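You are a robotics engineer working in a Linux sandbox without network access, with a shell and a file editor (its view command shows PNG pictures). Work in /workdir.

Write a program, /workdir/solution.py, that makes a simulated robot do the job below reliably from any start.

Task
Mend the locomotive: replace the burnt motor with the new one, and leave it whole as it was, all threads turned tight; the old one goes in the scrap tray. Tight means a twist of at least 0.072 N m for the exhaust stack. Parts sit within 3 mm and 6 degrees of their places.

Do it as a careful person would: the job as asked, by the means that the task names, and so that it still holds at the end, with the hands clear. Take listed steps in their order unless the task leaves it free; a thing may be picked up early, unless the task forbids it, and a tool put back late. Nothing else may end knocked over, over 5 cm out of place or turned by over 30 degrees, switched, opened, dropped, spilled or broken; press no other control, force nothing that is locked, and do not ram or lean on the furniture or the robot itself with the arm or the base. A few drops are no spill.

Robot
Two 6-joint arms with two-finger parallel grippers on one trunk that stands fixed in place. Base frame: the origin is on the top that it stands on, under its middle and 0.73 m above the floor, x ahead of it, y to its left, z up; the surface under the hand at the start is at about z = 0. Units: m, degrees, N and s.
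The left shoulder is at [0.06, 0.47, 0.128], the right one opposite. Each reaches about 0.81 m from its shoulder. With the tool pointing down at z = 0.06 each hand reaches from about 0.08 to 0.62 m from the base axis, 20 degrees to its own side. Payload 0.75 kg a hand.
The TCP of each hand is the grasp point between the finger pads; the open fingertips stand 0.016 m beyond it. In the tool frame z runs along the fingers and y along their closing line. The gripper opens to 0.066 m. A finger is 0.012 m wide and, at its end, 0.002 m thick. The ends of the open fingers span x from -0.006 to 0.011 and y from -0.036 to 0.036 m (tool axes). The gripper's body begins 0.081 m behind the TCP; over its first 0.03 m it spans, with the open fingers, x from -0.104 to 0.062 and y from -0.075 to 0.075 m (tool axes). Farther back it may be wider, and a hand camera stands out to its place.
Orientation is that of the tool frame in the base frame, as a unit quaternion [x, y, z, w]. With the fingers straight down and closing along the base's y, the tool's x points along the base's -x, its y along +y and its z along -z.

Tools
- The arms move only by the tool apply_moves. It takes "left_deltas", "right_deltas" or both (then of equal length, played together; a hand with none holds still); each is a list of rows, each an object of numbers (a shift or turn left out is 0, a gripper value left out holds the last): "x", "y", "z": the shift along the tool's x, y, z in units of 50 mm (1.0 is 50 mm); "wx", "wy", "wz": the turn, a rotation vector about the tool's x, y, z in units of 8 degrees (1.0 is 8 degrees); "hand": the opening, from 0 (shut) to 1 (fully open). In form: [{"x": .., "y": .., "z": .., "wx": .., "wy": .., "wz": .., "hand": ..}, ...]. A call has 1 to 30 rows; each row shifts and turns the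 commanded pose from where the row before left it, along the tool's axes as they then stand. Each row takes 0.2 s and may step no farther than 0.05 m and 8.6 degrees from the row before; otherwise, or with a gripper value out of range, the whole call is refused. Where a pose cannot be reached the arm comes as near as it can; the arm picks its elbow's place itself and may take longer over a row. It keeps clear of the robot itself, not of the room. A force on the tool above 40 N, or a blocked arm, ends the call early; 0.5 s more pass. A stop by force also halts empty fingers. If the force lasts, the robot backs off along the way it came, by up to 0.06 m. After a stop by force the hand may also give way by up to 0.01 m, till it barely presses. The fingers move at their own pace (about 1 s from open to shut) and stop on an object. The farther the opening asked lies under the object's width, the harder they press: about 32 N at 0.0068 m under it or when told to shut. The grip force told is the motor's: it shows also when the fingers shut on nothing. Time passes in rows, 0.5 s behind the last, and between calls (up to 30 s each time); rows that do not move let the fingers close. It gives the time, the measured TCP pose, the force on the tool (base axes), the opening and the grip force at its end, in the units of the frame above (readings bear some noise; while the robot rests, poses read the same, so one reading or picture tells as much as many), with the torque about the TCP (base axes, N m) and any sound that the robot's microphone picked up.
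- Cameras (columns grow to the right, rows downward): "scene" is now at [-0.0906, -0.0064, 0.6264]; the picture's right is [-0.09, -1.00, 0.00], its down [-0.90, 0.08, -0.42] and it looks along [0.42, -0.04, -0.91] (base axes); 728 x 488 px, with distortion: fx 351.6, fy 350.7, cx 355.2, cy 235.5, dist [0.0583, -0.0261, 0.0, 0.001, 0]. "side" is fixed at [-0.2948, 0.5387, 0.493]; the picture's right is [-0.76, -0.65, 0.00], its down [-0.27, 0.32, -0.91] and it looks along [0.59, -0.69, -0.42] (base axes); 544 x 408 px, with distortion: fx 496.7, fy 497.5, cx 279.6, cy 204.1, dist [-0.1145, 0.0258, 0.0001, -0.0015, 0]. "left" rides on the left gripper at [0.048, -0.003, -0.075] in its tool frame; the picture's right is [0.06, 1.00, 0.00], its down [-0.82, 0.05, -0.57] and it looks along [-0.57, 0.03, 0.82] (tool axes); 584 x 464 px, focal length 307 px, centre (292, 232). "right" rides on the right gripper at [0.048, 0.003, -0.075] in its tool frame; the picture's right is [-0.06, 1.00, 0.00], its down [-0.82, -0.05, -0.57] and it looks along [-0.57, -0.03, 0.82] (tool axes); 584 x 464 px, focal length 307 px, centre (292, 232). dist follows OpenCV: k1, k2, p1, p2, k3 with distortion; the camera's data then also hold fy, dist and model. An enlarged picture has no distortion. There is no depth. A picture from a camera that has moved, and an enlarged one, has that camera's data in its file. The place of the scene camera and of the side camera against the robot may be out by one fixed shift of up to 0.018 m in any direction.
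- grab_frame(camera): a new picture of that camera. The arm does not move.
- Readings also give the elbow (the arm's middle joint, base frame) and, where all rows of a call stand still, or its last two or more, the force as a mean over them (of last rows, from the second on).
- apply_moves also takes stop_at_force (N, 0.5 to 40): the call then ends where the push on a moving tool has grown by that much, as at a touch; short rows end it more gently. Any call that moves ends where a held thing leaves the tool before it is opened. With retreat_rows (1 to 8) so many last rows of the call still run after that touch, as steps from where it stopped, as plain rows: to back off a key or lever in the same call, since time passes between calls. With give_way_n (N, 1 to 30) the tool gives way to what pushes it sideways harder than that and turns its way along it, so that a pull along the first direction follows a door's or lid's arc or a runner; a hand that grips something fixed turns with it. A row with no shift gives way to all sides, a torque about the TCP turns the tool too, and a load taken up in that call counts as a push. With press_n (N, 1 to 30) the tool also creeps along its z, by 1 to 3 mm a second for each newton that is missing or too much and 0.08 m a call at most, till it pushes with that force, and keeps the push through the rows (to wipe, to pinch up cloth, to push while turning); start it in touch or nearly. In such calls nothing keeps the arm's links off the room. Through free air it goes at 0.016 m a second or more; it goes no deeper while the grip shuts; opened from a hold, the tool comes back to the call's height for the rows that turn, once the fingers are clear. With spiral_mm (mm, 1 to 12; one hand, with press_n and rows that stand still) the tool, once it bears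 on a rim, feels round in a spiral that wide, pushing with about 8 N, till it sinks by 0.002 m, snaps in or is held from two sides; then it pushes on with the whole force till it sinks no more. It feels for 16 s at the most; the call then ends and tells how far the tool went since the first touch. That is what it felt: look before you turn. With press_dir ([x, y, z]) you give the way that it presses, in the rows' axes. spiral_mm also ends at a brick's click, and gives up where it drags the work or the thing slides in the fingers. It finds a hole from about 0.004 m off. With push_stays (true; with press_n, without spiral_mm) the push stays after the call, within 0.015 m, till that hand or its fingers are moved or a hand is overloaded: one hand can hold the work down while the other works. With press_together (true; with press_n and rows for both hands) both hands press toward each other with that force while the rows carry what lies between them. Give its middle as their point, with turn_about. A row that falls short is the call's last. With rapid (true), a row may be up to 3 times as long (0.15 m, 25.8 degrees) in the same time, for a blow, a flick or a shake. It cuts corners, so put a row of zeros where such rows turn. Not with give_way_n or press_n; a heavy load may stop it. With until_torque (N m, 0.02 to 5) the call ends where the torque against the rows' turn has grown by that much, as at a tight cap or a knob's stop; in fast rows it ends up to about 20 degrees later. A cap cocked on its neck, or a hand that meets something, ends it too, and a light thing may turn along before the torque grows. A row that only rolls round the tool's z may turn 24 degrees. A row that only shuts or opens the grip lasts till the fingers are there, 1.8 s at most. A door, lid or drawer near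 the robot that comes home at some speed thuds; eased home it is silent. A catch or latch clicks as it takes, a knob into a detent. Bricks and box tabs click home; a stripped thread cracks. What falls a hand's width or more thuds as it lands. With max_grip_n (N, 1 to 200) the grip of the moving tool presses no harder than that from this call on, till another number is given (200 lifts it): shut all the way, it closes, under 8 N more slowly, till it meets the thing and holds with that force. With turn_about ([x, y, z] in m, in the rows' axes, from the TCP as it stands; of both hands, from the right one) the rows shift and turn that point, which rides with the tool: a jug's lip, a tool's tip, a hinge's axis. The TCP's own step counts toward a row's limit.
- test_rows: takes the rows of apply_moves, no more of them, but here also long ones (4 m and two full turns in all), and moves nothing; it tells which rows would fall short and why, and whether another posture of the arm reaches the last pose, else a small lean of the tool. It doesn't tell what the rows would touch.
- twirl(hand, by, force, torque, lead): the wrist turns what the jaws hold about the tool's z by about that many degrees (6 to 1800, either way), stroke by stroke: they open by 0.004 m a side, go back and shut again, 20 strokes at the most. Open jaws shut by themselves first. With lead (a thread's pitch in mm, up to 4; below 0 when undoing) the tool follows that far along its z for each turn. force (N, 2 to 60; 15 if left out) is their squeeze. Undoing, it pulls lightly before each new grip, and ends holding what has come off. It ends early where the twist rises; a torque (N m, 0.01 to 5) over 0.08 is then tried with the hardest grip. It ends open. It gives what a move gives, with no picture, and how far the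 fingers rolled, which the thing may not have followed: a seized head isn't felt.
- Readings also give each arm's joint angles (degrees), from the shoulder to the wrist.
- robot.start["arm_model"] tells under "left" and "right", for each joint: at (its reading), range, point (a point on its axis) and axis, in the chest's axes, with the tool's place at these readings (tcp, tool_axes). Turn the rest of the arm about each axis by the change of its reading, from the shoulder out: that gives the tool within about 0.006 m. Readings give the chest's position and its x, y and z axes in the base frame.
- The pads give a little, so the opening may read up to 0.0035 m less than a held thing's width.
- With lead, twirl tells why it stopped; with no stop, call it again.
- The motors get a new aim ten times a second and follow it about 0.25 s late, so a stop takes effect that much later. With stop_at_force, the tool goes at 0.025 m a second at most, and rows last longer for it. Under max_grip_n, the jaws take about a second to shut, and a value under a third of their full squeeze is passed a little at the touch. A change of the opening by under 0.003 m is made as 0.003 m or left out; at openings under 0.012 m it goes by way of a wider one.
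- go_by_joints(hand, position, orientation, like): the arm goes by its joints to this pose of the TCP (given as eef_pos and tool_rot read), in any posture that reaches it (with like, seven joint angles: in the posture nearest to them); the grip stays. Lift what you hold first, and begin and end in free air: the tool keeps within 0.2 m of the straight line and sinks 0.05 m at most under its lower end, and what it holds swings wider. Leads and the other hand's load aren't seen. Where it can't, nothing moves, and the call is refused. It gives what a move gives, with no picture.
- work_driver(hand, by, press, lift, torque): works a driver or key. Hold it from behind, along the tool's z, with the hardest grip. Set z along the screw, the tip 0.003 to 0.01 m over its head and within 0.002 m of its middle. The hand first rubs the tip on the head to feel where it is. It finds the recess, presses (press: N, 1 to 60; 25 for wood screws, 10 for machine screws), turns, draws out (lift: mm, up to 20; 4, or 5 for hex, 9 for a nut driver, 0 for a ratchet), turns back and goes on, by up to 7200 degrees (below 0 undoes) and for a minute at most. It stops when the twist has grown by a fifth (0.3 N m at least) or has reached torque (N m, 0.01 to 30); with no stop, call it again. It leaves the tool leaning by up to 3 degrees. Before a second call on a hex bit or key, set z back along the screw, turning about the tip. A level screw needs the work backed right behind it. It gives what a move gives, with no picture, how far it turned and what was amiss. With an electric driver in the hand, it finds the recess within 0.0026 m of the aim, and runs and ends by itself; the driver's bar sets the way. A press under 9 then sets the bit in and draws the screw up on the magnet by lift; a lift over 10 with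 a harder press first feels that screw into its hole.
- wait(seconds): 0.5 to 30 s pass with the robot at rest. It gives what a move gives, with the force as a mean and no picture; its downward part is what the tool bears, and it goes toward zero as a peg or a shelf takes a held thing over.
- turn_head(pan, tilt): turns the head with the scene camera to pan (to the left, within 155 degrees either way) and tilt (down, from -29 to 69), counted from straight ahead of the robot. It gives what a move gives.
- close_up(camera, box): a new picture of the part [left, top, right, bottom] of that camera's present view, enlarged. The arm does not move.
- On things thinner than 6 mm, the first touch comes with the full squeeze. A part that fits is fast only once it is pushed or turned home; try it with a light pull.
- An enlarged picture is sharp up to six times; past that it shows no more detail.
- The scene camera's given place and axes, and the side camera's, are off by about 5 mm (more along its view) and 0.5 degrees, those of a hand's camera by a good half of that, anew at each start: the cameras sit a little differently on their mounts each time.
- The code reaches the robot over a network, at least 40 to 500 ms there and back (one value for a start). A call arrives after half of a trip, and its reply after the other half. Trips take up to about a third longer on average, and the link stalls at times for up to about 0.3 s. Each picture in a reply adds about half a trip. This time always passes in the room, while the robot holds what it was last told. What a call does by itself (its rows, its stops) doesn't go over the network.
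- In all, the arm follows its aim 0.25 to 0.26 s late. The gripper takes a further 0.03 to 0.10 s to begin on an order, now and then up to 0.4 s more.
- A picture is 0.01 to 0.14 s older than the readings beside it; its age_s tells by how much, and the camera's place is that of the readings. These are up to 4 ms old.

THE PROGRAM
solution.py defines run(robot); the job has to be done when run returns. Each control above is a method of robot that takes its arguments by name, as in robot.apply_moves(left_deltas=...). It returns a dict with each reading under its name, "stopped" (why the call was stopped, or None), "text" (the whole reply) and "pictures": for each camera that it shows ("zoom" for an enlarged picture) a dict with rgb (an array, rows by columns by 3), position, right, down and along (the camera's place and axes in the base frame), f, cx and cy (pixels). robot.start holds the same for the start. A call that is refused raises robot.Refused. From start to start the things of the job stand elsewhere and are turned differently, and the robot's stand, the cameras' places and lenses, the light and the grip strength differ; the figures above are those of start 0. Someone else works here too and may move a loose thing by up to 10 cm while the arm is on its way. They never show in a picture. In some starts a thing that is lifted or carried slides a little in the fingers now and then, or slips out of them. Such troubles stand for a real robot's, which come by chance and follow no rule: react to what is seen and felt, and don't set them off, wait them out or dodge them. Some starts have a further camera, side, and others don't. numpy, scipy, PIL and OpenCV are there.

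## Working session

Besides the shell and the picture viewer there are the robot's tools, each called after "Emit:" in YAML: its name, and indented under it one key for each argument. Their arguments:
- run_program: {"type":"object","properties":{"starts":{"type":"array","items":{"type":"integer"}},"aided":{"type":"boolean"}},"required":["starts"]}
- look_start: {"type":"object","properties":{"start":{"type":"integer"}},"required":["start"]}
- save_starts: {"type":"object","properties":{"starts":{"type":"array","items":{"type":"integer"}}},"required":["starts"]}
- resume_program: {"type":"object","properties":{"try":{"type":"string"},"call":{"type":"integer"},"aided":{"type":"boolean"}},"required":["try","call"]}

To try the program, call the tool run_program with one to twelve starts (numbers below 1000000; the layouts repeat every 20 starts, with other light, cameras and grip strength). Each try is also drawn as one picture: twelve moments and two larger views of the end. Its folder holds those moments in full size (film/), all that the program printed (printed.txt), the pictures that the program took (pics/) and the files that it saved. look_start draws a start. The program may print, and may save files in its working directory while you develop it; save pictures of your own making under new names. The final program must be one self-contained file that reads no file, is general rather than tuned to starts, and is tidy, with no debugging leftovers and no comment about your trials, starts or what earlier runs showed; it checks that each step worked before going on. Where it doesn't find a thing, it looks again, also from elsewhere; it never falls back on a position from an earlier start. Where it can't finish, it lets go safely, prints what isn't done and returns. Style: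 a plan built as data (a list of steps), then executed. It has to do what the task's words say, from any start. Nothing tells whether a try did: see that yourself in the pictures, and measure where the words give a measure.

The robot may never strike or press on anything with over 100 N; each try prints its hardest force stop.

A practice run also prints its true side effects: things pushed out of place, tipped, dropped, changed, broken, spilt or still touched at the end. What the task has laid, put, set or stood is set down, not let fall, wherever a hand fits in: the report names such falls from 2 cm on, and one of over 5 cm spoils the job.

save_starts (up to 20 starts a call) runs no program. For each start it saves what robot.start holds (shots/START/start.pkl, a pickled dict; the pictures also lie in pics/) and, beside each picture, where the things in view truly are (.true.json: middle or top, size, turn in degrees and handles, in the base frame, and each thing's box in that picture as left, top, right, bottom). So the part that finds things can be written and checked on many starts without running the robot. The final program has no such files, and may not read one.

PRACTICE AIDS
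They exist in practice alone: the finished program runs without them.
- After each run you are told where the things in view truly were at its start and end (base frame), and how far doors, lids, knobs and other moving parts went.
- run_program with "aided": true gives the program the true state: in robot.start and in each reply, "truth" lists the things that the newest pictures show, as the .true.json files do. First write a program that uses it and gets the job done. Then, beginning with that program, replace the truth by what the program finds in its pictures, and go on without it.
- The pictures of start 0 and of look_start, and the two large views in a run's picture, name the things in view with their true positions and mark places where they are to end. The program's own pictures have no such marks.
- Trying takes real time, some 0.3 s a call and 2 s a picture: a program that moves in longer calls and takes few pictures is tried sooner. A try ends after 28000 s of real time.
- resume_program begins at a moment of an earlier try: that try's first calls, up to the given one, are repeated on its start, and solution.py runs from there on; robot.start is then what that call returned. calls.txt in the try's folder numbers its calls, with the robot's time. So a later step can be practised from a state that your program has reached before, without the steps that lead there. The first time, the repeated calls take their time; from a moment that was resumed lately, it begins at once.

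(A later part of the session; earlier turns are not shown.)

Emit:
run_program:
  starts: [1,2,5,6,7,8,9,10,11,13,14,15]
  aided: true

```text
start 1: the program ran to its end; ended at 842 s after 453 calls; force stops 0; side effects: none; picture: runs/033_start1/film.png
truly, at the start (base frame, m): diesel locomotive middle [0.16, -0.055, 0.056], turned -84.0 degrees; new motor middle [0.256, 0.227, 0.017], turned -90.0 degrees; engine bonnet middle [0.163, -0.081, 0.065], turned -84.0 degrees; exhaust stack middle [0.167, -0.123, 0.11], turned -84.0 degrees; scrap tray top [0.254, -0.305, 0.004], turned -88.0 degrees; motor rest middle [0.256, 0.22, 0.005], turned -90.0 degrees; scrap tray middle [0.254, -0.305, 0.013], turned -88.0 degrees
truly, at the end (base frame, m): diesel locomotive middle [0.161, -0.058, 0.056], turned -86.0 degrees; new motor middle [0.161, -0.072, 0.049], turned -85.0 degrees; engine bonnet middle [0.163, -0.084, 0.065], turned -86.0 degrees; exhaust stack middle [0.167, -0.125, 0.11], turned 51.0 degrees; burnt motor middle [0.249, -0.304, 0.015], turned -88.0 degrees; scrap tray top [0.254, -0.305, 0.004], turned -88.0 degrees; scrap tray middle [0.254, -0.305, 0.013], turned -88.0 degrees; motor rest middle [0.256, 0.22, 0.005], turned -90.0 degrees; locomotive leaflet middle [0.56, -0.139, 0.133], turned -85.0 degrees
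DONE

start 2: the program ran to its end; ended at 402 s after 208 calls; force stops 0; side effects: gd motor burnt was dropped, not set down; picture: runs/033_start2/film.png
truly, at the start (base frame, m): diesel locomotive middle [0.181, -0.067, 0.056], turned -70.0 degrees; new motor middle [0.106, 0.227, 0.017], turned -90.0 degrees; engine bonnet middle [0.19, -0.091, 0.065], turned -70.0 degrees; exhaust stack middle [0.204, -0.131, 0.11], turned -70.0 degrees; scrap tray top [0.155, -0.291, 0.004], turned -91.0 degrees; scrap tray middle [0.155, -0.291, 0.013], turned -91.0 degrees; locomotive leaflet middle [0.426, -0.097, 0.133], turned -89.0 degrees
truly, at the end (base frame, m): diesel locomotive middle [0.182, -0.068, 0.056], turned -71.0 degrees; new motor middle [0.071, 0.109, 0.011], turned -90.0 degrees; battery pack middle [0.274, -0.239, 0.008], turned 0.0 degrees; engine bonnet middle [0.008, -0.188, 0.027], turned -59.0 degrees; motor clip middle [0.276, -0.373, 0.015], turned -59.0 degrees; exhaust stack middle [0.032, -0.125, 0.018], turned -136.0 degrees; burnt motor middle [0.053, -0.143, 0.014], turned 78.0 degrees; scrap tray top [0.155, -0.291, 0.004], turned -91.0 degrees; scrap tray middle [0.155, -0.291, 0.013], turned -91.0 degrees; locomotive leaflet middle [0.426, -0.097, 0.133], turned -89.0 degrees; motor rest middle [0.106, 0.22, 0.005], turned -90.0 degrees
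Trying to put the burnt motor in the scrap tray: the right hand was stopped: stopped in row 8 (right hand): the held thing left the tool; the commanded pose is now the measured one.
Trying to put the burnt motor in the scrap tray: neither hand can get at the burnt motor.
Trying to put the burnt motor in the scrap tray: neither hand can get at the burnt motor.
Trying to put the burnt motor in the scrap tray: neither hand can get at the burnt motor.
Trying to put the burnt motor in the scrap tray: neither hand can get at the burnt motor.
GAVE UP at put the burnt motor in the scrap tray

start 5: the program ran to its end; ended at 819 s after 435 calls; force stops 0; side effects: none; picture: runs/033_start5/film.png
truly, at the start (base frame, m): diesel locomotive middle [0.158, -0.075, 0.056], turned -80.0 degrees; new motor middle [0.206, 0.227, 0.017], turned -90.0 degrees; engine bonnet middle [0.162, -0.1, 0.065], turned -80.0 degrees; exhaust stack middle [0.17, -0.141, 0.11], turned -80.0 degrees; scrap tray top [0.185, -0.319, 0.004], turned -62.0 degrees; scrap tray middle [0.185, -0.319, 0.013], turned -62.0 degrees; motor rest middle [0.206, 0.22, 0.005], turned -90.0 degrees
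truly, at the end (base frame, m): diesel locomotive middle [0.159, -0.078, 0.056], turned -79.0 degrees; new motor middle [0.161, -0.093, 0.049], turned -79.0 degrees; engine bonnet middle [0.164, -0.104, 0.065], turned -78.0 degrees; exhaust stack middle [0.172, -0.145, 0.11], turned 72.0 degrees; burnt motor middle [0.185, -0.314, 0.015], turned -62.0 degrees; scrap tray top [0.19, -0.317, 0.004], turned -62.0 degrees; scrap tray middle [0.19, -0.317, 0.013], turned -62.0 degrees; motor rest middle [0.206, 0.22, 0.005], turned -90.0 degrees; locomotive leaflet middle [0.456, -0.075, 0.133], turned -79.0 degrees
Trying to fit the new motor: the right hand cannot reach that far.
DONE

start 6: the program ran to its end; ended at 816 s after 424 calls; force stops 0; side effects: none; picture: runs/033_start6/film.png
truly, at the start (base frame, m): diesel locomotive middle [0.223, -0.054, 0.056], turned -74.0 degrees; new motor middle [0.306, 0.227, 0.017], turned -90.0 degrees; engine bonnet middle [0.23, -0.079, 0.065], turned -74.0 degrees; exhaust stack middle [0.242, -0.119, 0.11], turned -74.0 degrees; scrap tray top [0.326, -0.33, 0.004], turned -109.0 degrees; scrap tray middle [0.326, -0.33, 0.013], turned -109.0 degrees; motor rest middle [0.306, 0.22, 0.005], turned -90.0 degrees; locomotive leaflet middle [0.557, -0.1, 0.133], turned -85.0 degrees
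truly, at the end (base frame, m): diesel locomotive middle [0.225, -0.056, 0.056], turned -75.0 degrees; new motor middle [0.23, -0.07, 0.049], turned -75.0 degrees; engine bonnet middle [0.232, -0.082, 0.065], turned -75.0 degrees; exhaust stack middle [0.243, -0.122, 0.11], turned 107.0 degrees; burnt motor middle [0.324, -0.323, 0.015], turned -110.0 degrees; scrap tray top [0.326, -0.33, 0.004], turned -109.0 degrees; scrap tray middle [0.326, -0.33, 0.013], turned -109.0 degrees; motor rest middle [0.306, 0.22, 0.005], turned -90.0 degrees; locomotive leaflet middle [0.557, -0.1, 0.133], turned -85.0 degrees
DONE

start 7: the program ran to its end; ended at 561 s after 262 calls; force stops 0; side effects: none; picture: runs/033_start7/film.png
truly, at the start (base frame, m): diesel locomotive middle [0.221, -0.056, 0.056], turned -119.0 degrees; new motor middle [0.206, 0.227, 0.017], turned -90.0 degrees; engine bonnet middle [0.209, -0.079, 0.065], turned -119.0 degrees; exhaust stack middle [0.188, -0.115, 0.11], turned -119.0 degrees; scrap tray top [0.259, -0.351, 0.004], turned -89.0 degrees; scrap tray middle [0.259, -0.351, 0.013], turned -89.0 degrees; motor rest middle [0.206, 0.22, 0.005], turned -90.0 degrees
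truly, at the end (base frame, m): diesel locomotive middle [0.222, -0.057, 0.056], turned -120.0 degrees; new motor middle [0.214, -0.07, 0.049], turned -119.0 degrees; battery pack middle [0.06, -0.142, 0.034], turned -121.0 degrees; engine bonnet middle [0.299, -0.169, 0.027], turned -120.0 degrees; motor clip middle [0.06, -0.142, 0.015], turned -120.0 degrees; exhaust stack middle [0.134, -0.218, 0.018], turned -165.0 degrees; burnt motor middle [0.253, -0.354, 0.015], turned -89.0 degrees; scrap tray middle [0.259, -0.351, 0.013], turned -89.0 degrees; motor rest middle [0.206, 0.22, 0.005], turned -90.0 degrees; locomotive leaflet middle [0.483, -0.008, 0.133], turned -92.0 degrees
Trying to lift out the battery pack: the right hand was stopped: stopped in row 6 (right hand): the held thing left the tool; the commanded pose is now the measured one.
Trying to pull off the motor clip: the motor clip does not show in the fingers.
Trying to press the motor clip home: the motor clip is not where it was.
Trying to press the motor clip home: the motor clip is not where it was.
Trying to press the motor clip home: the motor clip is not where it was.
Trying to press the motor clip home: the motor clip is not where it was.
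Trying to press the motor clip home: the motor clip is not where it was.
GAVE UP at press the motor clip home

start 8: the program ran to its end; ended at 1020 s after 524 calls; force stops 0; side effects: none; picture: runs/033_start8/film.png
truly, at the start (base frame, m): diesel locomotive middle [0.21, -0.009, 0.056], turned -11.0 degrees; new motor middle [0.206, 0.227, 0.017], turned -90.0 degrees; engine bonnet middle [0.235, -0.014, 0.065], turned -11.0 degrees; exhaust stack middle [0.276, -0.023, 0.11], turned -11.0 degrees; scrap tray top [0.212, -0.336, 0.004], turned -83.0 degrees; locomotive leaflet middle [0.459, -0.131, 0.133], turned -91.0 degrees; scrap tray middle [0.212, -0.336, 0.013], turned -83.0 degrees; motor rest middle [0.206, 0.22, 0.005], turned -90.0 degrees
truly, at the end (base frame, m): diesel locomotive middle [0.21, -0.015, 0.056], turned -14.0 degrees; new motor middle [0.225, -0.018, 0.049], turned -13.0 degrees; battery pack middle [0.231, -0.02, 0.072], turned -14.0 degrees; engine bonnet middle [0.199, -0.099, 0.027], turned -19.0 degrees; motor clip middle [0.231, -0.021, 0.053], turned -13.0 degrees; exhaust stack middle [0.254, -0.164, 0.018], turned -77.0 degrees; burnt motor middle [0.206, -0.334, 0.015], turned -84.0 degrees; scrap tray top [0.212, -0.336, 0.004], turned -83.0 degrees; locomotive leaflet middle [0.459, -0.131, 0.133], turned -91.0 degrees; scrap tray middle [0.212, -0.336, 0.013], turned -83.0 degrees; motor rest middle [0.206, 0.22, 0.005], turned -90.0 degrees
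Trying to fit the new motor: the new motor has moved out of the right hand's reach.
Trying to fit the new motor: the new motor does not go into its seat.
Trying to fit the new motor: the new motor does not go into its seat.
Trying to press the motor clip home: the motor clip has slid in the fingers.
Trying to fit the bonnet: the right hand was stopped: stopped in row 10 (right hand): the held thing left the tool; the commanded pose is now the measured one.
Trying to fit the bonnet: neither hand can get at the engine bonnet.
Trying to fit the bonnet: neither hand can get at the engine bonnet.
Trying to fit the bonnet: neither hand can get at the engine bonnet.
Trying to fit the bonnet: neither hand can get at the engine bonnet.
GAVE UP at fit the bonnet

start 9: the program ran to its end; ended at 932 s after 416 calls; force stops 0; side effects: none; picture: runs/033_start9/film.png
truly, at the start (base frame, m): diesel locomotive middle [0.188, -0.085, 0.056], turned -98.0 degrees; new motor middle [0.256, 0.227, 0.017], turned -90.0 degrees; engine bonnet middle [0.185, -0.111, 0.065], turned -98.0 degrees; exhaust stack middle [0.179, -0.152, 0.11], turned -98.0 degrees; scrap tray top [0.273, -0.329, 0.004], turned -114.0 degrees; scrap tray middle [0.273, -0.329, 0.013], turned -114.0 degrees; locomotive leaflet middle [0.496, -0.15, 0.133], turned -94.0 degrees; motor rest middle [0.256, 0.22, 0.005], turned -90.0 degrees
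truly, at the end (base frame, m): diesel locomotive middle [0.192, -0.087, 0.056], turned -100.0 degrees; new motor middle [0.189, -0.101, 0.049], turned -99.0 degrees; engine bonnet middle [0.187, -0.113, 0.065], turned -100.0 degrees; exhaust stack middle [0.18, -0.154, 0.11], turned 51.0 degrees; burnt motor middle [0.272, -0.326, 0.015], turned -114.0 degrees; scrap tray top [0.273, -0.328, 0.004], turned -114.0 degrees; scrap tray middle [0.273, -0.328, 0.013], turned -114.0 degrees; motor rest middle [0.256, 0.22, 0.005], turned -90.0 degrees; locomotive leaflet middle [0.496, -0.15, 0.133], turned -94.0 degrees
DONE

start 10: the program ran to its end; ended at 814 s after 433 calls; force stops 0; side effects: none; picture: runs/033_start10/film.png
truly, at the start (base frame, m): diesel locomotive middle [0.333, -0.081, 0.056], turned -126.0 degrees; new motor middle [0.306, 0.227, 0.017], turned -90.0 degrees; engine bonnet middle [0.318, -0.102, 0.065], turned -126.0 degrees; exhaust stack middle [0.293, -0.136, 0.11], turned -126.0 degrees; scrap tray top [0.278, -0.302, 0.004], turned -125.0 degrees; scrap tray middle [0.278, -0.302, 0.013], turned -125.0 degrees; motor rest middle [0.306, 0.22, 0.005], turned -90.0 degrees; locomotive leaflet middle [0.597, 0.02, 0.133], turned -88.0 degrees
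truly, at the end (base frame, m): diesel locomotive middle [0.331, -0.083, 0.056], turned -127.0 degrees; new motor middle [0.322, -0.095, 0.049], turned -127.0 degrees; engine bonnet middle [0.315, -0.104, 0.065], turned -127.0 degrees; exhaust stack middle [0.29, -0.138, 0.11], turned -9.0 degrees; burnt motor middle [0.278, -0.297, 0.015], turned -125.0 degrees; scrap tray top [0.278, -0.302, 0.004], turned -125.0 degrees; scrap tray middle [0.278, -0.302, 0.013], turned -125.0 degrees; motor rest middle [0.306, 0.22, 0.005], turned -90.0 degrees
Trying to fit the battery pack: the battery pack is not where it was.
DONE

start 11: the program ran to its end; ended at 892 s after 441 calls; force stops 0; side effects: none; picture: runs/033_start11/film.png
truly, at the start (base frame, m): diesel locomotive middle [0.331, -0.019, 0.056], turned -104.0 degrees; new motor middle [0.256, 0.227, 0.017], turned -90.0 degrees; engine bonnet middle [0.325, -0.044, 0.065], turned -104.0 degrees; exhaust stack middle [0.315, -0.085, 0.11], turned -104.0 degrees; scrap tray top [0.249, -0.312, 0.004], turned -97.0 degrees; scrap tray middle [0.249, -0.312, 0.013], turned -97.0 degrees; locomotive leaflet middle [0.557, 0.036, 0.133], turned -91.0 degrees; motor rest middle [0.256, 0.22, 0.005], turned -90.0 degrees
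truly, at the end (base frame, m): diesel locomotive middle [0.332, -0.022, 0.056], turned -103.0 degrees; new motor middle [0.328, -0.036, 0.049], turned -103.0 degrees; engine bonnet middle [0.326, -0.048, 0.065], turned -103.0 degrees; exhaust stack middle [0.316, -0.088, 0.11], turned 48.0 degrees; burnt motor middle [0.249, -0.308, 0.015], turned -98.0 degrees; scrap tray top [0.249, -0.312, 0.004], turned -97.0 degrees; scrap tray middle [0.249, -0.312, 0.013], turned -97.0 degrees; motor rest middle [0.256, 0.22, 0.005], turned -90.0 degrees
DONE

start 13: the program ran to its end; ended at 944 s after 476 calls; force stops 0; side effects: none; picture: runs/033_start13/film.png
truly, at the start (base frame, m): diesel locomotive middle [0.404, -0.095, 0.056], turned -56.0 degrees; new motor middle [0.306, 0.227, 0.017], turned -90.0 degrees; engine bonnet middle [0.418, -0.117, 0.065], turned -56.0 degrees; exhaust stack middle [0.442, -0.152, 0.11], turned -56.0 degrees; scrap tray top [0.32, -0.348, 0.004], turned -115.0 degrees; scrap tray middle [0.32, -0.348, 0.013], turned -115.0 degrees; motor rest middle [0.306, 0.22, 0.005], turned -90.0 degrees; locomotive leaflet middle [0.618, -0.072, 0.133], turned -90.0 degrees
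truly, at the end (base frame, m): diesel locomotive middle [0.405, -0.096, 0.056], turned -57.0 degrees; new motor middle [0.414, -0.108, 0.049], turned -57.0 degrees; engine bonnet middle [0.419, -0.118, 0.065], turned -58.0 degrees; exhaust stack middle [0.442, -0.153, 0.11], turned 156.0 degrees; burnt motor middle [0.32, -0.345, 0.015], turned -116.0 degrees; scrap tray top [0.32, -0.348, 0.004], turned -115.0 degrees; scrap tray middle [0.32, -0.348, 0.013], turned -115.0 degrees; motor rest middle [0.306, 0.22, 0.005], turned -90.0 degrees
DONE

start 14: the program ran to its end; ended at 902 s after 469 calls; force stops 0; side effects: none; picture: runs/033_start14/film.png
truly, at the start (base frame, m): diesel locomotive middle [0.22, 0.0, 0.056], turned -156.0 degrees; new motor middle [0.306, 0.227, 0.017], turned -90.0 degrees; engine bonnet middle [0.197, -0.011, 0.065], turned -156.0 degrees; exhaust stack middle [0.158, -0.028, 0.11], turned -156.0 degrees; scrap tray top [0.301, -0.278, 0.004], turned -85.0 degrees; scrap tray middle [0.301, -0.278, 0.013], turned -85.0 degrees; motor rest middle [0.306, 0.22, 0.005], turned -90.0 degrees; locomotive leaflet middle [0.573, -0.08, 0.133], turned -99.0 degrees
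truly, at the end (base frame, m): diesel locomotive middle [0.218, -0.001, 0.056], turned -156.0 degrees; new motor middle [0.205, -0.006, 0.049], turned -156.0 degrees; engine bonnet middle [0.195, -0.011, 0.065], turned -156.0 degrees; exhaust stack middle [0.156, -0.029, 0.11], turned -140.0 degrees; burnt motor middle [0.296, -0.274, 0.015], turned -85.0 degrees; scrap tray top [0.301, -0.278, 0.004], turned -85.0 degrees; scrap tray middle [0.301, -0.278, 0.013], turned -85.0 degrees; motor rest middle [0.306, 0.22, 0.005], turned -90.0 degrees
Trying to fit the bonnet: the locomotive is not where it was.
DONE

start 15: the program ran to its end; ended at 1004 s after 446 calls; force stops 0; side effects: none; picture: runs/033_start15/film.png
truly, at the start (base frame, m): diesel locomotive middle [0.292, -0.056, 0.056], turned -72.0 degrees; new motor middle [0.306, 0.227, 0.017], turned -90.0 degrees; engine bonnet middle [0.3, -0.08, 0.065], turned -72.0 degrees; exhaust stack middle [0.313, -0.12, 0.11], turned -72.0 degrees; scrap tray top [0.284, -0.304, 0.004], turned -81.0 degrees; scrap tray middle [0.284, -0.304, 0.013], turned -81.0 degrees; locomotive leaflet middle [0.563, -0.082, 0.133], turned -108.0 degrees; motor rest middle [0.306, 0.22, 0.005], turned -90.0 degrees
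truly, at the end (base frame, m): diesel locomotive middle [0.293, -0.057, 0.056], turned -73.0 degrees; new motor middle [0.296, -0.071, 0.049], turned -74.0 degrees; engine bonnet middle [0.301, -0.083, 0.065], turned -73.0 degrees; exhaust stack middle [0.313, -0.122, 0.11], turned 95.0 degrees; burnt motor middle [0.283, -0.301, 0.015], turned -82.0 degrees; scrap tray top [0.285, -0.304, 0.004], turned -81.0 degrees; scrap tray middle [0.285, -0.304, 0.013], turned -81.0 degrees; motor rest middle [0.306, 0.22, 0.005], turned -90.0 degrees
DONE
```

```bash
cd /workdir; for r in runs/033*; do echo "#### $r"; grep -E 'PRINT|MOVED|STOPPED|END|BAD|NOT|Error|TRUTH' $r/log.txt | grep -v 'torque grew' | cut -c1-190 | head -14; done
```

```text
#### runs/033_start1
[453] PRINT DONE
[453] END sim 842.0 real 1416 pics 76
#### runs/033_start10
[282]    L074 l pack s=0.00 c=0.00 v=1.00 BAD d=[ 0.  0. -0.  0.  0. -0.] T[230 -95   8]y-60t0
[282] PRINT Trying to fit the battery pack: the battery pack is not where it was.
[286]    TRUTH stackT[ 178 -179   18]y161t0 bonnetT[ 401 -193   27]y-121t0 packT[230 -95   8]y-60t0 clipT[ 320 -100   53]y-127t0 motorT[ 278 -297   15]y-125t0 motorT[325 -94  49]y-127t0 loco
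[433] PRINT DONE
[433] END sim 813.7 real 1364 pics 80
#### runs/033_start11
[441] PRINT DONE
[441] END sim 892.4 real 1551 pics 74
#### runs/033_start13
[476] PRINT DONE
[476] END sim 943.9 real 1517 pics 76
#### runs/033_start14
[333]    L089 l bonnet s=0.22 c=0.36 v=0.93 BAD d=[ 0.9 34.8  0.3  0.2  0.1  0. ] T[ 164 -203   27]y-148t0
[354]    L098 l locomot s=0.46 c=0.23 v=0.00 BAD d=[ 0.1 -0.1 -0.1 -0.  -0.   0. ] T[219   0  56]y-155t0
[354] PRINT Trying to fit the bonnet: the locomotive is not where it was.
[469] PRINT DONE
[469] END sim 902.1 real 1484 pics 81
#### runs/033_start15
[446] PRINT DONE
[446] END sim 1004.2 real 1667 pics 75
#### runs/033_start2
[192] STOPPED apply_moves stopped in row 8 (right hand): the held thing left the tool; the commanded pose is now the measured one
[192] PRINT Trying to put the burnt motor in the scrap tray: the right hand was stopped: stopped in row 8 (right hand): the held thing left the tool; the commanded pose is now the measured o
[196]    TRUTH stackT[  32 -125   18]y-136t0 bonnetT[   8 -188   27]y-59t0 pack clipT[ 276 -373   15]y-59t0 motorT[  53 -143   14]y78t36 motorT[ 71 109  11]y-90t0 locomotiveT[182 -68  56]y-7
[196] PRINT Trying to put the burnt motor in the scrap tray: neither hand can get at the burnt motor.
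[200]    TRUTH stackT[  32 -125   18]y-136t0 bonnetT[   8 -188   27]y-59t0 pack clipT[ 276 -373   15]y-59t0 motorT[  53 -143   14]y78t36 motorT[ 71 109  11]y-90t0 locomotiveT[182 -68  56]y-7
[200] PRINT Trying to put the burnt motor in the scrap tray: neither hand can get at the burnt motor.
[204]    TRUTH stackT[  32 -125   18]y-136t0 bonnetT[   8 -188   27]y-59t0 packT[ 274 -239    8]y0t0 clipT[ 276 -373   15]y-59t0 motorT[  53 -143   14]y78t36 motorT[ 71 109  11]y-90t0 locomo
[204] PRINT Trying to put the burnt motor in the scrap tray: neither hand can get at the burnt motor.
[208]    TRUTH stackT[  32 -125   18]y-136t0 bonnetT[   8 -188   27]y-59t0 packT[ 274 -239    8]y0t0 clipT[ 276 -373   15]y-59t0 motorT[  53 -143   14]y78t36 motorT[ 71 109  11]y-90t0 locomo
[208] PRINT Trying to put the burnt motor in the scrap tray: neither hand can get at the burnt motor.
[208] PRINT GAVE UP at put the burnt motor in the scrap tray
[208] END sim 401.6 real 682 pics 40
#### runs/033_start5
[201] MOVED scrap tray [0.185, -0.319, 0.013] -62.0 -> [0.19, -0.317, 0.013] -62.0 0
[220] PRINT Trying to fit the new motor: the right hand cannot reach that far.
[435] PRINT DONE
[435] END sim 818.3 real 1400 pics 73
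#### runs/033_start6
[424] PRINT DONE
[424] END sim 815.8 real 1476 pics 76
#### runs/033_start7
[145] STOPPED apply_moves stopped in row 6 (right hand): the held thing left the tool; the commanded pose is now the measured one
[145] PRINT Trying to lift out the battery pack: the right hand was stopped: stopped in row 6 (right hand): the held thing left the tool; the commanded pose is now the measured one.
[149]    TRUTH stackT[ 134 -218   18]y-165t0 bonnetT[ 299 -169   27]y-120t0 packT[210 -76  72]y-120t0 clipT[211 -76  53]y-120t0 motor motorT[108  59  11]y-121t0 locomotiveT[222 -57  56]y-120
[160]    L036 l clip s=0.62 c=0.25 v=0.79 BAD d=[-0.2  0.1 -0.1  0.   0.   0. ] T[210 -76  79]y-120t0
[160] PRINT Trying to pull off the motor clip: the motor clip does not show in the fingers.
[230]    L058 l clip s=0.53 c=0.42 v=0.81 BAD d=[-0.7 -0.  -1.   0.1  0.4  0. ] T[  60 -142   15]y-120t0
[230] PRINT Trying to press the motor clip home: the motor clip is not where it was.
[234]    TRUTH stackT[ 134 -218   18]y-165t0 bonnetT[ 299 -169   27]y-120t0 packT[  60 -142   34]y-121t0 clipT[  60 -142   15]y-120t0 motorT[ 253 -354   15]y-89t0 motorT[214 -70  49]y-119t0 
[238]    L060 l clip s=0.52 c=0.43 v=0.81 BAD d=[-0.8  0.1 -1.4  0.2  0.3  0. ] T[  60 -142   15]y-120t0
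[238] PRINT Trying to press the motor clip home: the motor clip is not where it was.
[242]    TRUTH stackT[ 134 -218   18]y-165t0 bonnetT[ 299 -169   27]y-120t0 packT[  60 -142   34]y-121t0 clipT[  60 -142   15]y-120t0 motorT[ 253 -354   15]y-89t0 motorT[214 -70  49]y-119t0 
[246]    L062 l clip s=0.50 c=0.41 v=0.81 BAD d=[-1.2 -0.6 -2.   0.2  0.  -0. ] T[  60 -142   15]y-120t0
[246] PRINT Trying to press the motor clip home: the motor clip is not where it was.
[250]    TRUTH stackT[ 134 -218   18]y-165t0 bonnetT[ 299 -169   27]y-120t0 packT[  60 -142   34]y-121t0 clipT[  60 -142   15]y-120t0 motor motorT[214 -70  49]y-119t0 locomotiveT[222 -57  56
#### runs/033_start8
[210] PRINT Trying to fit the new motor: the new motor has moved out of the right hand's reach.
[214]    TRUTH stackT[ 253 -162   18]y-77t0 bonnetT[ 135 -158   27]y-1t0 packT[ 312 -205    8]y-31t0 clipT[  88 -265   15]y58t0 motorT[ 206 -334   15]y-84t0 motorT[ 92 124  11]y-59t0 locomot
[297] PRINT Trying to fit the new motor: the new motor does not go into its seat.
[340] PRINT Trying to fit the new motor: the new motor does not go into its seat.
[389] MOVED diesel locomotive [0.21, -0.011, 0.056] -11.0 -> [0.21, -0.015, 0.056] -13.0 0
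[410]    NOT well held [ 0.3 -0.1  5.3 -0.   0.6 -0. ]
[410] PRINT Trying to press the motor clip home: the motor clip has slid in the fingers.
[411]    NOT well held [ 0.3 -0.1  5.3 -0.   0.6 -0. ]
[504] STOPPED apply_moves stopped in row 10 (right hand): the held thing left the tool; the commanded pose is now the measured one
[504] PRINT Trying to fit the bonnet: the right hand was stopped: stopped in row 10 (right hand): the held thing left the tool; the commanded pose is now the measured one.
[508]    TRUTH stackT[ 254 -164   18]y-77t0 bonnetT[199 -99  27]y-19t0 packT[231 -20  72]y-14t0 clipT[231 -21  53]y-13t0 motorT[ 206 -334   15]y-84t0 motorT[225 -18  49]y-13t0 locomotiveT[21
[512] PRINT Trying to fit the bonnet: neither hand can get at the engine bonnet.
[516]    TRUTH stackT[ 254 -164   18]y-77t0 bonnetT[199 -99  27]y-19t0 packT[231 -20  72]y-14t0 clipT[231 -21  53]y-13t0 motorT[ 206 -334   15]y-84t0 motorT[225 -18  49]y-13t0 locomotiveT[21
[516] PRINT Trying to fit the bonnet: neither hand can get at the engine bonnet.
#### runs/033_start9
[416] PRINT DONE
[416] END sim 932.3 real 1508 pics 74
```

```bash
cd /workdir; awk '/STEP 7/{f=1} f' runs/033_start8/log.txt | cut -c1-200 | head -150
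```

```text
[208] === STEP 7 fit the new motor sim 443.7 real 735 pics 38
[208]   find right new motor
[210]    L046 l motor s=0.93 c=0.60 v=0.86 d=[ -8.1 -10.   -0.4  -0.3   0.2   1. ] T[ 92 124  11]y-59t0
[210] PRINT Trying to fit the new motor: the new motor has moved out of the right hand's reach.
[210]   recover right
[214]    TRUTH stackT[ 253 -162   18]y-77t0 bonnetT[ 135 -158   27]y-1t0 packT[ 312 -205    8]y-31t0 clipT[  88 -265   15]y58t0 motorT[ 206 -334   15]y-84t0 motorT[ 92 124  11]y-59t0 locomotiveT[210 -
[215]   find left new motor
[218]    L047 l motor s=0.91 c=0.53 v=0.89 d=[ 7.3 10.4  0.7 -0.2  0.5 -1. ] T[ 92 124  11]y-59t0
[218]   reach_for left new motor
[220]    L048 l motor s=0.91 c=0.55 v=0.87 d=[ 0.8 -0.3 -0.4 -0.1  0.4 -0.1] T[ 92 124  11]y-59t0
[223]    settle 2 [ 0.4  0.  -0.4  0.1  0.3 -0.1]
[224]    shut 0.027 22.0
[225]   lift left
[227]    L049 l motor s=0.94 c=0.54 v=0.80 d=[-0.4 -0.1 -0.4 -0.2  0.3  0.1] T[ 93 125  40]y-58t1
[227]    L050 l motor s=0.94 c=0.54 v=0.80 d=[-0.4 -0.1 -0.4 -0.2  0.4  0. ] T[ 93 125  40]y-58t1
[227]   spot [ 245.   85.    0.    0.    0. -120.]
[235]    lower None 27.6/0 27.5/4 27.4/4 27.3/7 27.3/10
[235]   release left
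[239]   find right new motor
[241]    L051 l motor s=0.84 c=0.50 v=0.88 d=[  2.6 -12.    0.4   0.    0.3   1. ] T[248  91  11]y-120t0
[241]   reach_for right new motor
[243]    L052 l motor s=0.76 c=0.48 v=0.87 d=[ 0.3  0.1 -0.2  0.   0.2 -0. ] T[248  91  11]y-120t0
[245]    settle 1 [-0.3 -0.9  1.1  0.4  0.  -0.1]
[246]    shut 0.027 20.7
[247]   lift right
[249]    L053 l motor s=0.84 c=0.48 v=0.81 d=[-0.3  0.1 -0.3 -0.   0.2  0. ] T[251  93  46]y-120t1
[249]    L054 l motor s=0.84 c=0.48 v=0.81 d=[-0.3  0.1 -0.3 -0.   0.2  0. ] T[251  93  46]y-120t1
[249]   offer right
[249]   find right locomotive
[251]    L055 l locomot s=0.85 c=0.96 v=0.29 d=[-0.3  0.2  0.2  0.2  0.2 -0.1] T[210 -10  56]y-11t0
[253]    L056 l motor s=0.79 c=0.58 v=0.82 d=[ 0.3 -0.1 -0.1 -0.6 -0.2 -0.1] T[225 -11  87]y-11t2
[253]    L057 l motor s=0.78 c=0.58 v=0.83 d=[ 0.3 -0.1 -0.1 -0.5 -0.2 -0.1] T[225 -11  87]y-11t2
[253]    L058 l locomot s=0.83 c=0.72 v=0.27 d=[ 0.2  0.  -0.   0.   0.2  0. ] T[210 -10  56]y-11t0
[255]    L059 l motor s=0.91 c=0.59 v=0.81 d=[ 0.1 -0.2  0.2 -1.  -0.   0.1] T[224 -13  60]y-11t2
[255]    L060 l motor s=0.91 c=0.59 v=0.81 d=[ 0.1 -0.2  0.2 -1.  -0.   0.1] T[224 -13  60]y-11t2
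[255]    L061 l locomot s=0.73 c=0.49 v=0.25 d=[ 0.4  0.2 -0.3  0.2  0.1  0.3] T[210 -10  56]y-11t0
[258]    settle 3 [-0.   0.1 -1.2 -1.   0.1  0.1]
[269]    lower None 70.5/1 67.8/-1 67.0/0 64.9/0 63.2/1 62.5/1 62.5/8 62.5/5 62.5/8 62.4/11
[269]    over_seat 3.0 [ 0.6  2.3  3.  -1.1 -0.  -0.3]
[271]    L062 l motor s=0.90 c=0.57 v=0.71 d=[-0.1 -0.1 -0.1 -0.6  0.1 -0. ] T[225 -13  52]y-10t2
[271]    L063 l motor s=0.90 c=0.57 v=0.71 d=[-0.1 -0.1 -0.1 -0.6  0.1 -0. ] T[225 -13  52]y-10t2
[271]    L064 l locomot s=0.74 c=0.55 v=0.24 d=[-0.1 -0.2  0.4  0.   0.1 -0.2] T[210 -10  56]y-11t0
[274]    settle 3 [-0.1 -0.2  1.1 -0.1  0.3 -0.4]
[282]    lower None 67.8/1 66.5/3 63.3/2 63.3/7 63.3/4 63.3/8 63.3/12
[282]    over_seat 3.4 [-0.3 -0.4  3.4 -0.2 -0.2  0.4]
[284]    L065 l motor s=0.91 c=0.59 v=0.75 d=[ 0.1 -0.1  0.1 -0.4 -0.1 -0. ] T[224 -12  55]y-11t1
[284]    L066 l motor s=0.91 c=0.59 v=0.75 d=[ 0.1 -0.1  0.1 -0.3 -0.1 -0. ] T[224 -12  55]y-11t1
[284]    L067 l locomot s=0.72 c=0.49 v=0.25 d=[ 0.1 -0.3 -0.2 -0.1  0.   0.2] T[210 -10  56]y-11t0
[288]    settle 4 [-0.5  0.2  1.5 -0.5  0.1  0.2]
[297]    lower None 68.0/0 67.2/1 66.2/1 63.2/-0 63.0/2 62.5/3 62.2/3 62.2/9
[297]    over_seat 2.7 [-0.1  1.   2.7 -0.5 -0.1 -0.2]
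[297] PRINT Trying to fit the new motor: the new motor does not go into its seat.
[297]   recover right
[298]   offer right
[298]   find right locomotive
[300]    L068 l locomot s=0.85 c=0.97 v=0.29 d=[-0.5 -0.2 -0.   0.1  0.1 -0.1] T[210 -10  56]y-11t0
[302]    L069 l motor s=0.85 c=0.58 v=0.79 d=[ 0.  -0.1 -0.1 -0.2 -0.1  0. ] T[225 -11  81]y-11t0
[302]    L070 l motor s=0.85 c=0.58 v=0.80 d=[-0.  -0.1 -0.1 -0.2 -0.1  0. ] T[225 -11  81]y-11t0
[302]    L071 l locomot s=0.82 c=0.71 v=0.27 d=[ 0.2  0.5 -0.2 -0.   0.  -0. ] T[210 -10  56]y-11t0
[304]    L072 l motor s=0.89 c=0.60 v=0.79 d=[ 0.  -0.   0.1 -0.1  0.   0. ] T[225 -11  59]y-11t0
[304]    L073 l motor s=0.90 c=0.60 v=0.79 d=[ 0.  -0.   0.1 -0.1  0.1  0. ] T[225 -11  59]y-11t0
[304]    L074 l locomot s=0.75 c=0.51 v=0.25 d=[-0.1 -0.3  0.3 -0.1 -0.   0. ] T[210 -10  56]y-11t0
[307]    settle 3 [ 0.5  0.   0.3  0.2 -0.   0.3]
[313]    lower None 68.2/2 64.3/-0 63.4/2 63.3/5 63.3/8
[313]    over_seat 3.6 [ 0.2 -1.2  3.6 -0.1  0.2 -0.4]
[315]    L075 l motor s=0.89 c=0.60 v=0.79 d=[ 0.  -0.   0.  -0.1 -0.  -0. ] T[225 -12  58]y-10t0
[315]    L076 l motor s=0.90 c=0.60 v=0.79 d=[-0.  -0.  -0.  -0.1  0.  -0. ] T[225 -12  58]y-10t0
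[315]    L077 l locomot s=0.75 c=0.51 v=0.25 d=[ 0.6  0.1 -0.1 -0.1  0.   0.1] T[210 -10  56]y-11t0
[318]    settle 3 [ 0.3  0.2 -0.1 -0.1  0.2 -0. ]
[328]    lower None 66.7/-0 66.6/1 64.8/1 64.4/2 62.5/3 62.3/3 62.0/8 62.0/7 62.0/11
[328]    over_seat 2.4 [-0.1  1.3  2.4 -0.2 -0.2  0.1]
[330]    L078 l motor s=0.90 c=0.59 v=0.79 d=[-0.1 -0.  -0.1 -0.   0.   0. ] T[224 -12  57]y-10t0
[330]    L079 l motor s=0.90 c=0.59 v=0.79 d=[-0.1 -0.  -0.1 -0.   0.   0. ] T[224 -12  57]y-10t0
[330]    L080 l locomot s=0.75 c=0.49 v=0.25 d=[-0.3 -0.4  0.1 -0.   0.1 -0.5] T[210 -10  56]y-11t0
[330]    settle 0 [-0.1 -0.4  0.9 -0.  -0.1 -0.6]
[340]    lower None 67.2/-0 65.7/1 64.3/1 63.1/2 62.9/4 62.5/4 62.4/6 62.0/7 62.0/12
[340]    over_seat 2.3 [-0.   0.9  2.3 -0.   0.1  0.7]
[340] PRINT Trying to fit the new motor: the new motor does not go into its seat.
[340]   recover right
[341]   offer right
[341]   find right locomotive
[343]    L081 l locomot s=0.86 c=0.98 v=0.29 d=[-0.5 -0.3 -0.   0.1  0.2 -0.3] T[210 -11  56]y-11t0
[345]    L082 l motor s=0.86 c=0.59 v=0.81 d=[-0.  -0.  -0.1 -0.2 -0.1 -0. ] T[223 -13  80]y-11t0
[345]    L083 l motor s=0.86 c=0.59 v=0.81 d=[-0.  -0.  -0.1 -0.2 -0.1 -0. ] T[223 -13  80]y-11t0
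[345]    L084 l locomot s=0.79 c=0.69 v=0.25 d=[ 0.3 -0.  -0.2  0.   0.1  0. ] T[210 -11  56]y-11t0
[347]    L085 l motor s=0.89 c=0.58 v=0.80 d=[ 0.  -0.   0.1 -0.   0.1  0. ] T[225 -14  58]y-11t0
[347]    L086 l motor s=0.89 c=0.58 v=0.79 d=[ 0.  -0.   0.1 -0.1  0.   0. ] T[225 -14  58]y-11t0
[347]    L087 l locomot s=0.77 c=0.49 v=0.25 d=[0.3 0.2 0.  0.  0.  0. ] T[210 -11  56]y-11t0
[350]    settle 3 [ 0.7  0.4 -0.4 -0.1 -0.2  0. ]
[359]    lower None 68.7/0 65.5/-0 64.7/2 63.0/1 61.9/3 61.9/8 62.0/6 62.0/10
[359]    over_seat 2.2 [ 0.2  1.2  2.2 -0.2  0.3  0.1]
[361]    L088 l motor s=0.89 c=0.60 v=0.80 d=[-0.  0. -0. -0. -0. -0.] T[225 -12  57]y-11t0
[361]    L089 l motor s=0.89 c=0.60 v=0.80 d=[-0.  0. -0. -0. -0. -0.] T[225 -12  57]y-11t0
[361]    L090 l locomot s=0.78 c=0.50 v=0.24 d=[-0.3 -0.3  0.1 -0.1  0.1 -0.1] T[210 -11  56]y-11t0
[364]    settle 3 [ 0.5 -0.3  0.8  0.   0.  -0. ]
[372]    lower None 66.8/3 64.6/1 64.3/4 63.7/4 63.6/8 63.6/7 63.6/11
[372]    over_seat 3.7 [ 0.1 -0.5  3.7 -0.  -0.1  0.1]
[374]    L091 l motor s=0.86 c=0.57 v=0.80 d=[-0. -0. -0. -0.  0. -0.] T[224 -13  56]y-12t0
[374]    L092 l motor s=0.86 c=0.57 v=0.80 d=[-0. -0. -0. -0.  0. -0.] T[224 -13  56]y-12t0
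[374]    L093 l locomot s=0.75 c=0.47 v=0.25 d=[ 0.2  0.  -0.   0.   0.   0. ] T[210 -11  56]y-11t0
[378]    settle 4 [ 0.7  0.3  0.9 -0.2  0.1  0.2]
[387]    lower None 68.4/1 66.0/-1 63.8/0 62.6/0 62.4/3 61.9/3 61.9/6 61.9/9
[387]    over_seat 2.0 [ 0.6  1.1  2.  -0.3  0.1 -0.2]
[387]   release right
[389] MOVED diesel locomotive [0.21, -0.011, 0.056] -11.0 -> [0.21, -0.015, 0.056] -13.0 0
[390]   confirm right new motor
[392]    L094 l locomot s=0.81 c=0.85 v=0.52 d=[ 0.2 -4.4 -0.1  0.2  0.2 -1.9] T[210 -15  56]y-13t0
[392]    L095 l motor s=0.93 c=0.70 v=0.79 d=[ 0.7  0.8  1.2 -0.9  0.1  0.3] T[225 -18  49]y-13t0
[392] === STEP 8 press the motor clip home sim 776.8 real 1252 pics 62
[392]   find right motor clip
[394]    L096 l clip s=0.78 c=1.00 v=0.81 d=[-0.1 -0.1 -0.8 -0.1  0.3 -0.1] T[  88 -265   15]y58t0
[394]   reach_for right motor clip
[396]    L097 l clip s=0.84 c=0.99 v=0.81 d=[ 0.1 -0.  -0.1 -0.   0.3 -0.1] T[  88 -265   15]y58t0
[402]    settle 5 [ 0.4 -1.2 -0.5 -0.1  0.2 -0.5]
[403]    shut 0.0441 27.9
[404]   lift right
[406]    L098 l clip s=0.79 c=0.94 v=0.78 d=[ 0.1  0.2 -0.2  0.1 -0.2 -0.3] T[  91 -262   53]y58t2
[406]    L099 l clip s=0.79 c=0.94 v=0.78 d=[ 0.1  0.2 -0.2  0.1 -0.2 -0.3] T[  91 -262   53]y58t2
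[406]   offer right
[406]   find right locomotive
[408]    L100 l locomot s=0.79 c=0.98 v=0.20 d=[-0.3 -0.   0.1  0.2  0.2 -0.2] T[210 -15  56]y-13t0
[410]    L101 l clip s=0.77 c=0.96 v=0.78 d=[ 0.3 -0.1 -5.  -0.1 -0.7  0.3] T[230 -18  77]y-13t1
[410]    L102 l clip s=0.78 c=0.96 v=0.78 d=[ 0.3 -0.1 -5.  -0.1 -0.7  0.3] T[230 -18  77]y-13t1
[410]    NOT well held [ 0.3 -0.1  5.3 -0.   0.6 -0. ]
[410] PRINT Trying to press the motor clip home: the motor clip has slid in the fingers.
[410]   recover right
[411]    NOT well held [ 0.3 -0.1  5.3 -0.   0.6 -0. ]
[411]   spot [  20. -260.    0.    0.    0.  -30.]
[419]    lower None 42.7/2 40.5/2 38.9/2 37.2/2 36.8/7 36.3/12
[419]   release right
[422]   find right motor clip
[424]    L103 l clip s=0.75 c=1.00 v=0.81 d=[-0.2  0.5 -0.3  0.   0.   0.2] T[  29 -264   15]y-31t0
[424]   reach_for right motor clip
[426]    L104 l clip s=0.81 c=0.98 v=0.81 d=[-0.4  0.2  0.2 -0.   0.1 -0. ] T[  29 -264   15]y-31t0
[427]    settle 0 [ 0.3  0.1  0.2 -0.1  0.2 -0. ]
[428]    shut 0.0441 27.4
[429]   lift right
[431]    L105 l clip s=0.81 c=0.91 v=0.78 d=[ 0.4  0.2 -0.   0.1  0.   0. ] T[  31 -261   46]y-32t1
[431]    L106 l clip s=0.81 c=0.91 v=0.78 d=[ 0.4  0.2 -0.   0.1  0.   0. ] T[  31 -261   46]y-32t1
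[431]   offer right
[431]   find right locomotive
[433]    L107 l locomot s=0.74 c=0.94 v=0.22 d=[ 0.8 -0.4 -0.1  0.   0.1 -0. ] T[210 -15  56]y-13t0
[435]    L108 l clip s=0.78 c=0.95 v=0.78 d=[-0.1 -0.   0.  -0.  -0.   0. ] T[230 -17  85]y-13t0
[435]    L109 l clip s=0.78 c=0.95 v=0.78 d=[-0.1 -0.   0.  -0.  -0.   0. ] T[230 -17  85]y-13t0
[435]    L110 l locomot s=0.76 c=0.74 v=0.25 d=[-0.4  0.4 -0.1  0.1  0.1  0.1] T[210 -15  56]y-13t0
[437]    L111 l clip s=0.81 c=0.95 v=0.78 d=[-0. -0. -0.  0.  0. -0.] T[232 -18  66]y-14t1
[437]    L112 l clip s=0.81 c=0.95 v=0.78 d=[-0. -0. -0.  0.  0.  0.] T[232 -18  66]y-14t1
[437]    L113 l locomot s=0.86 c=0.68 v=0.20 d=[ 0.6 -0.1  0.2 -0.   0.1 -0. ] T[210 -15  56]y-13t0
[439]    settle 2 [-0.4 -0.3  0.4 -0.1 -0.3  0. ]
[447]    lower None 78.7/3 76.3/2 74.8/3 71.6/1 71.3/3 71.2/4 70.7/8
```

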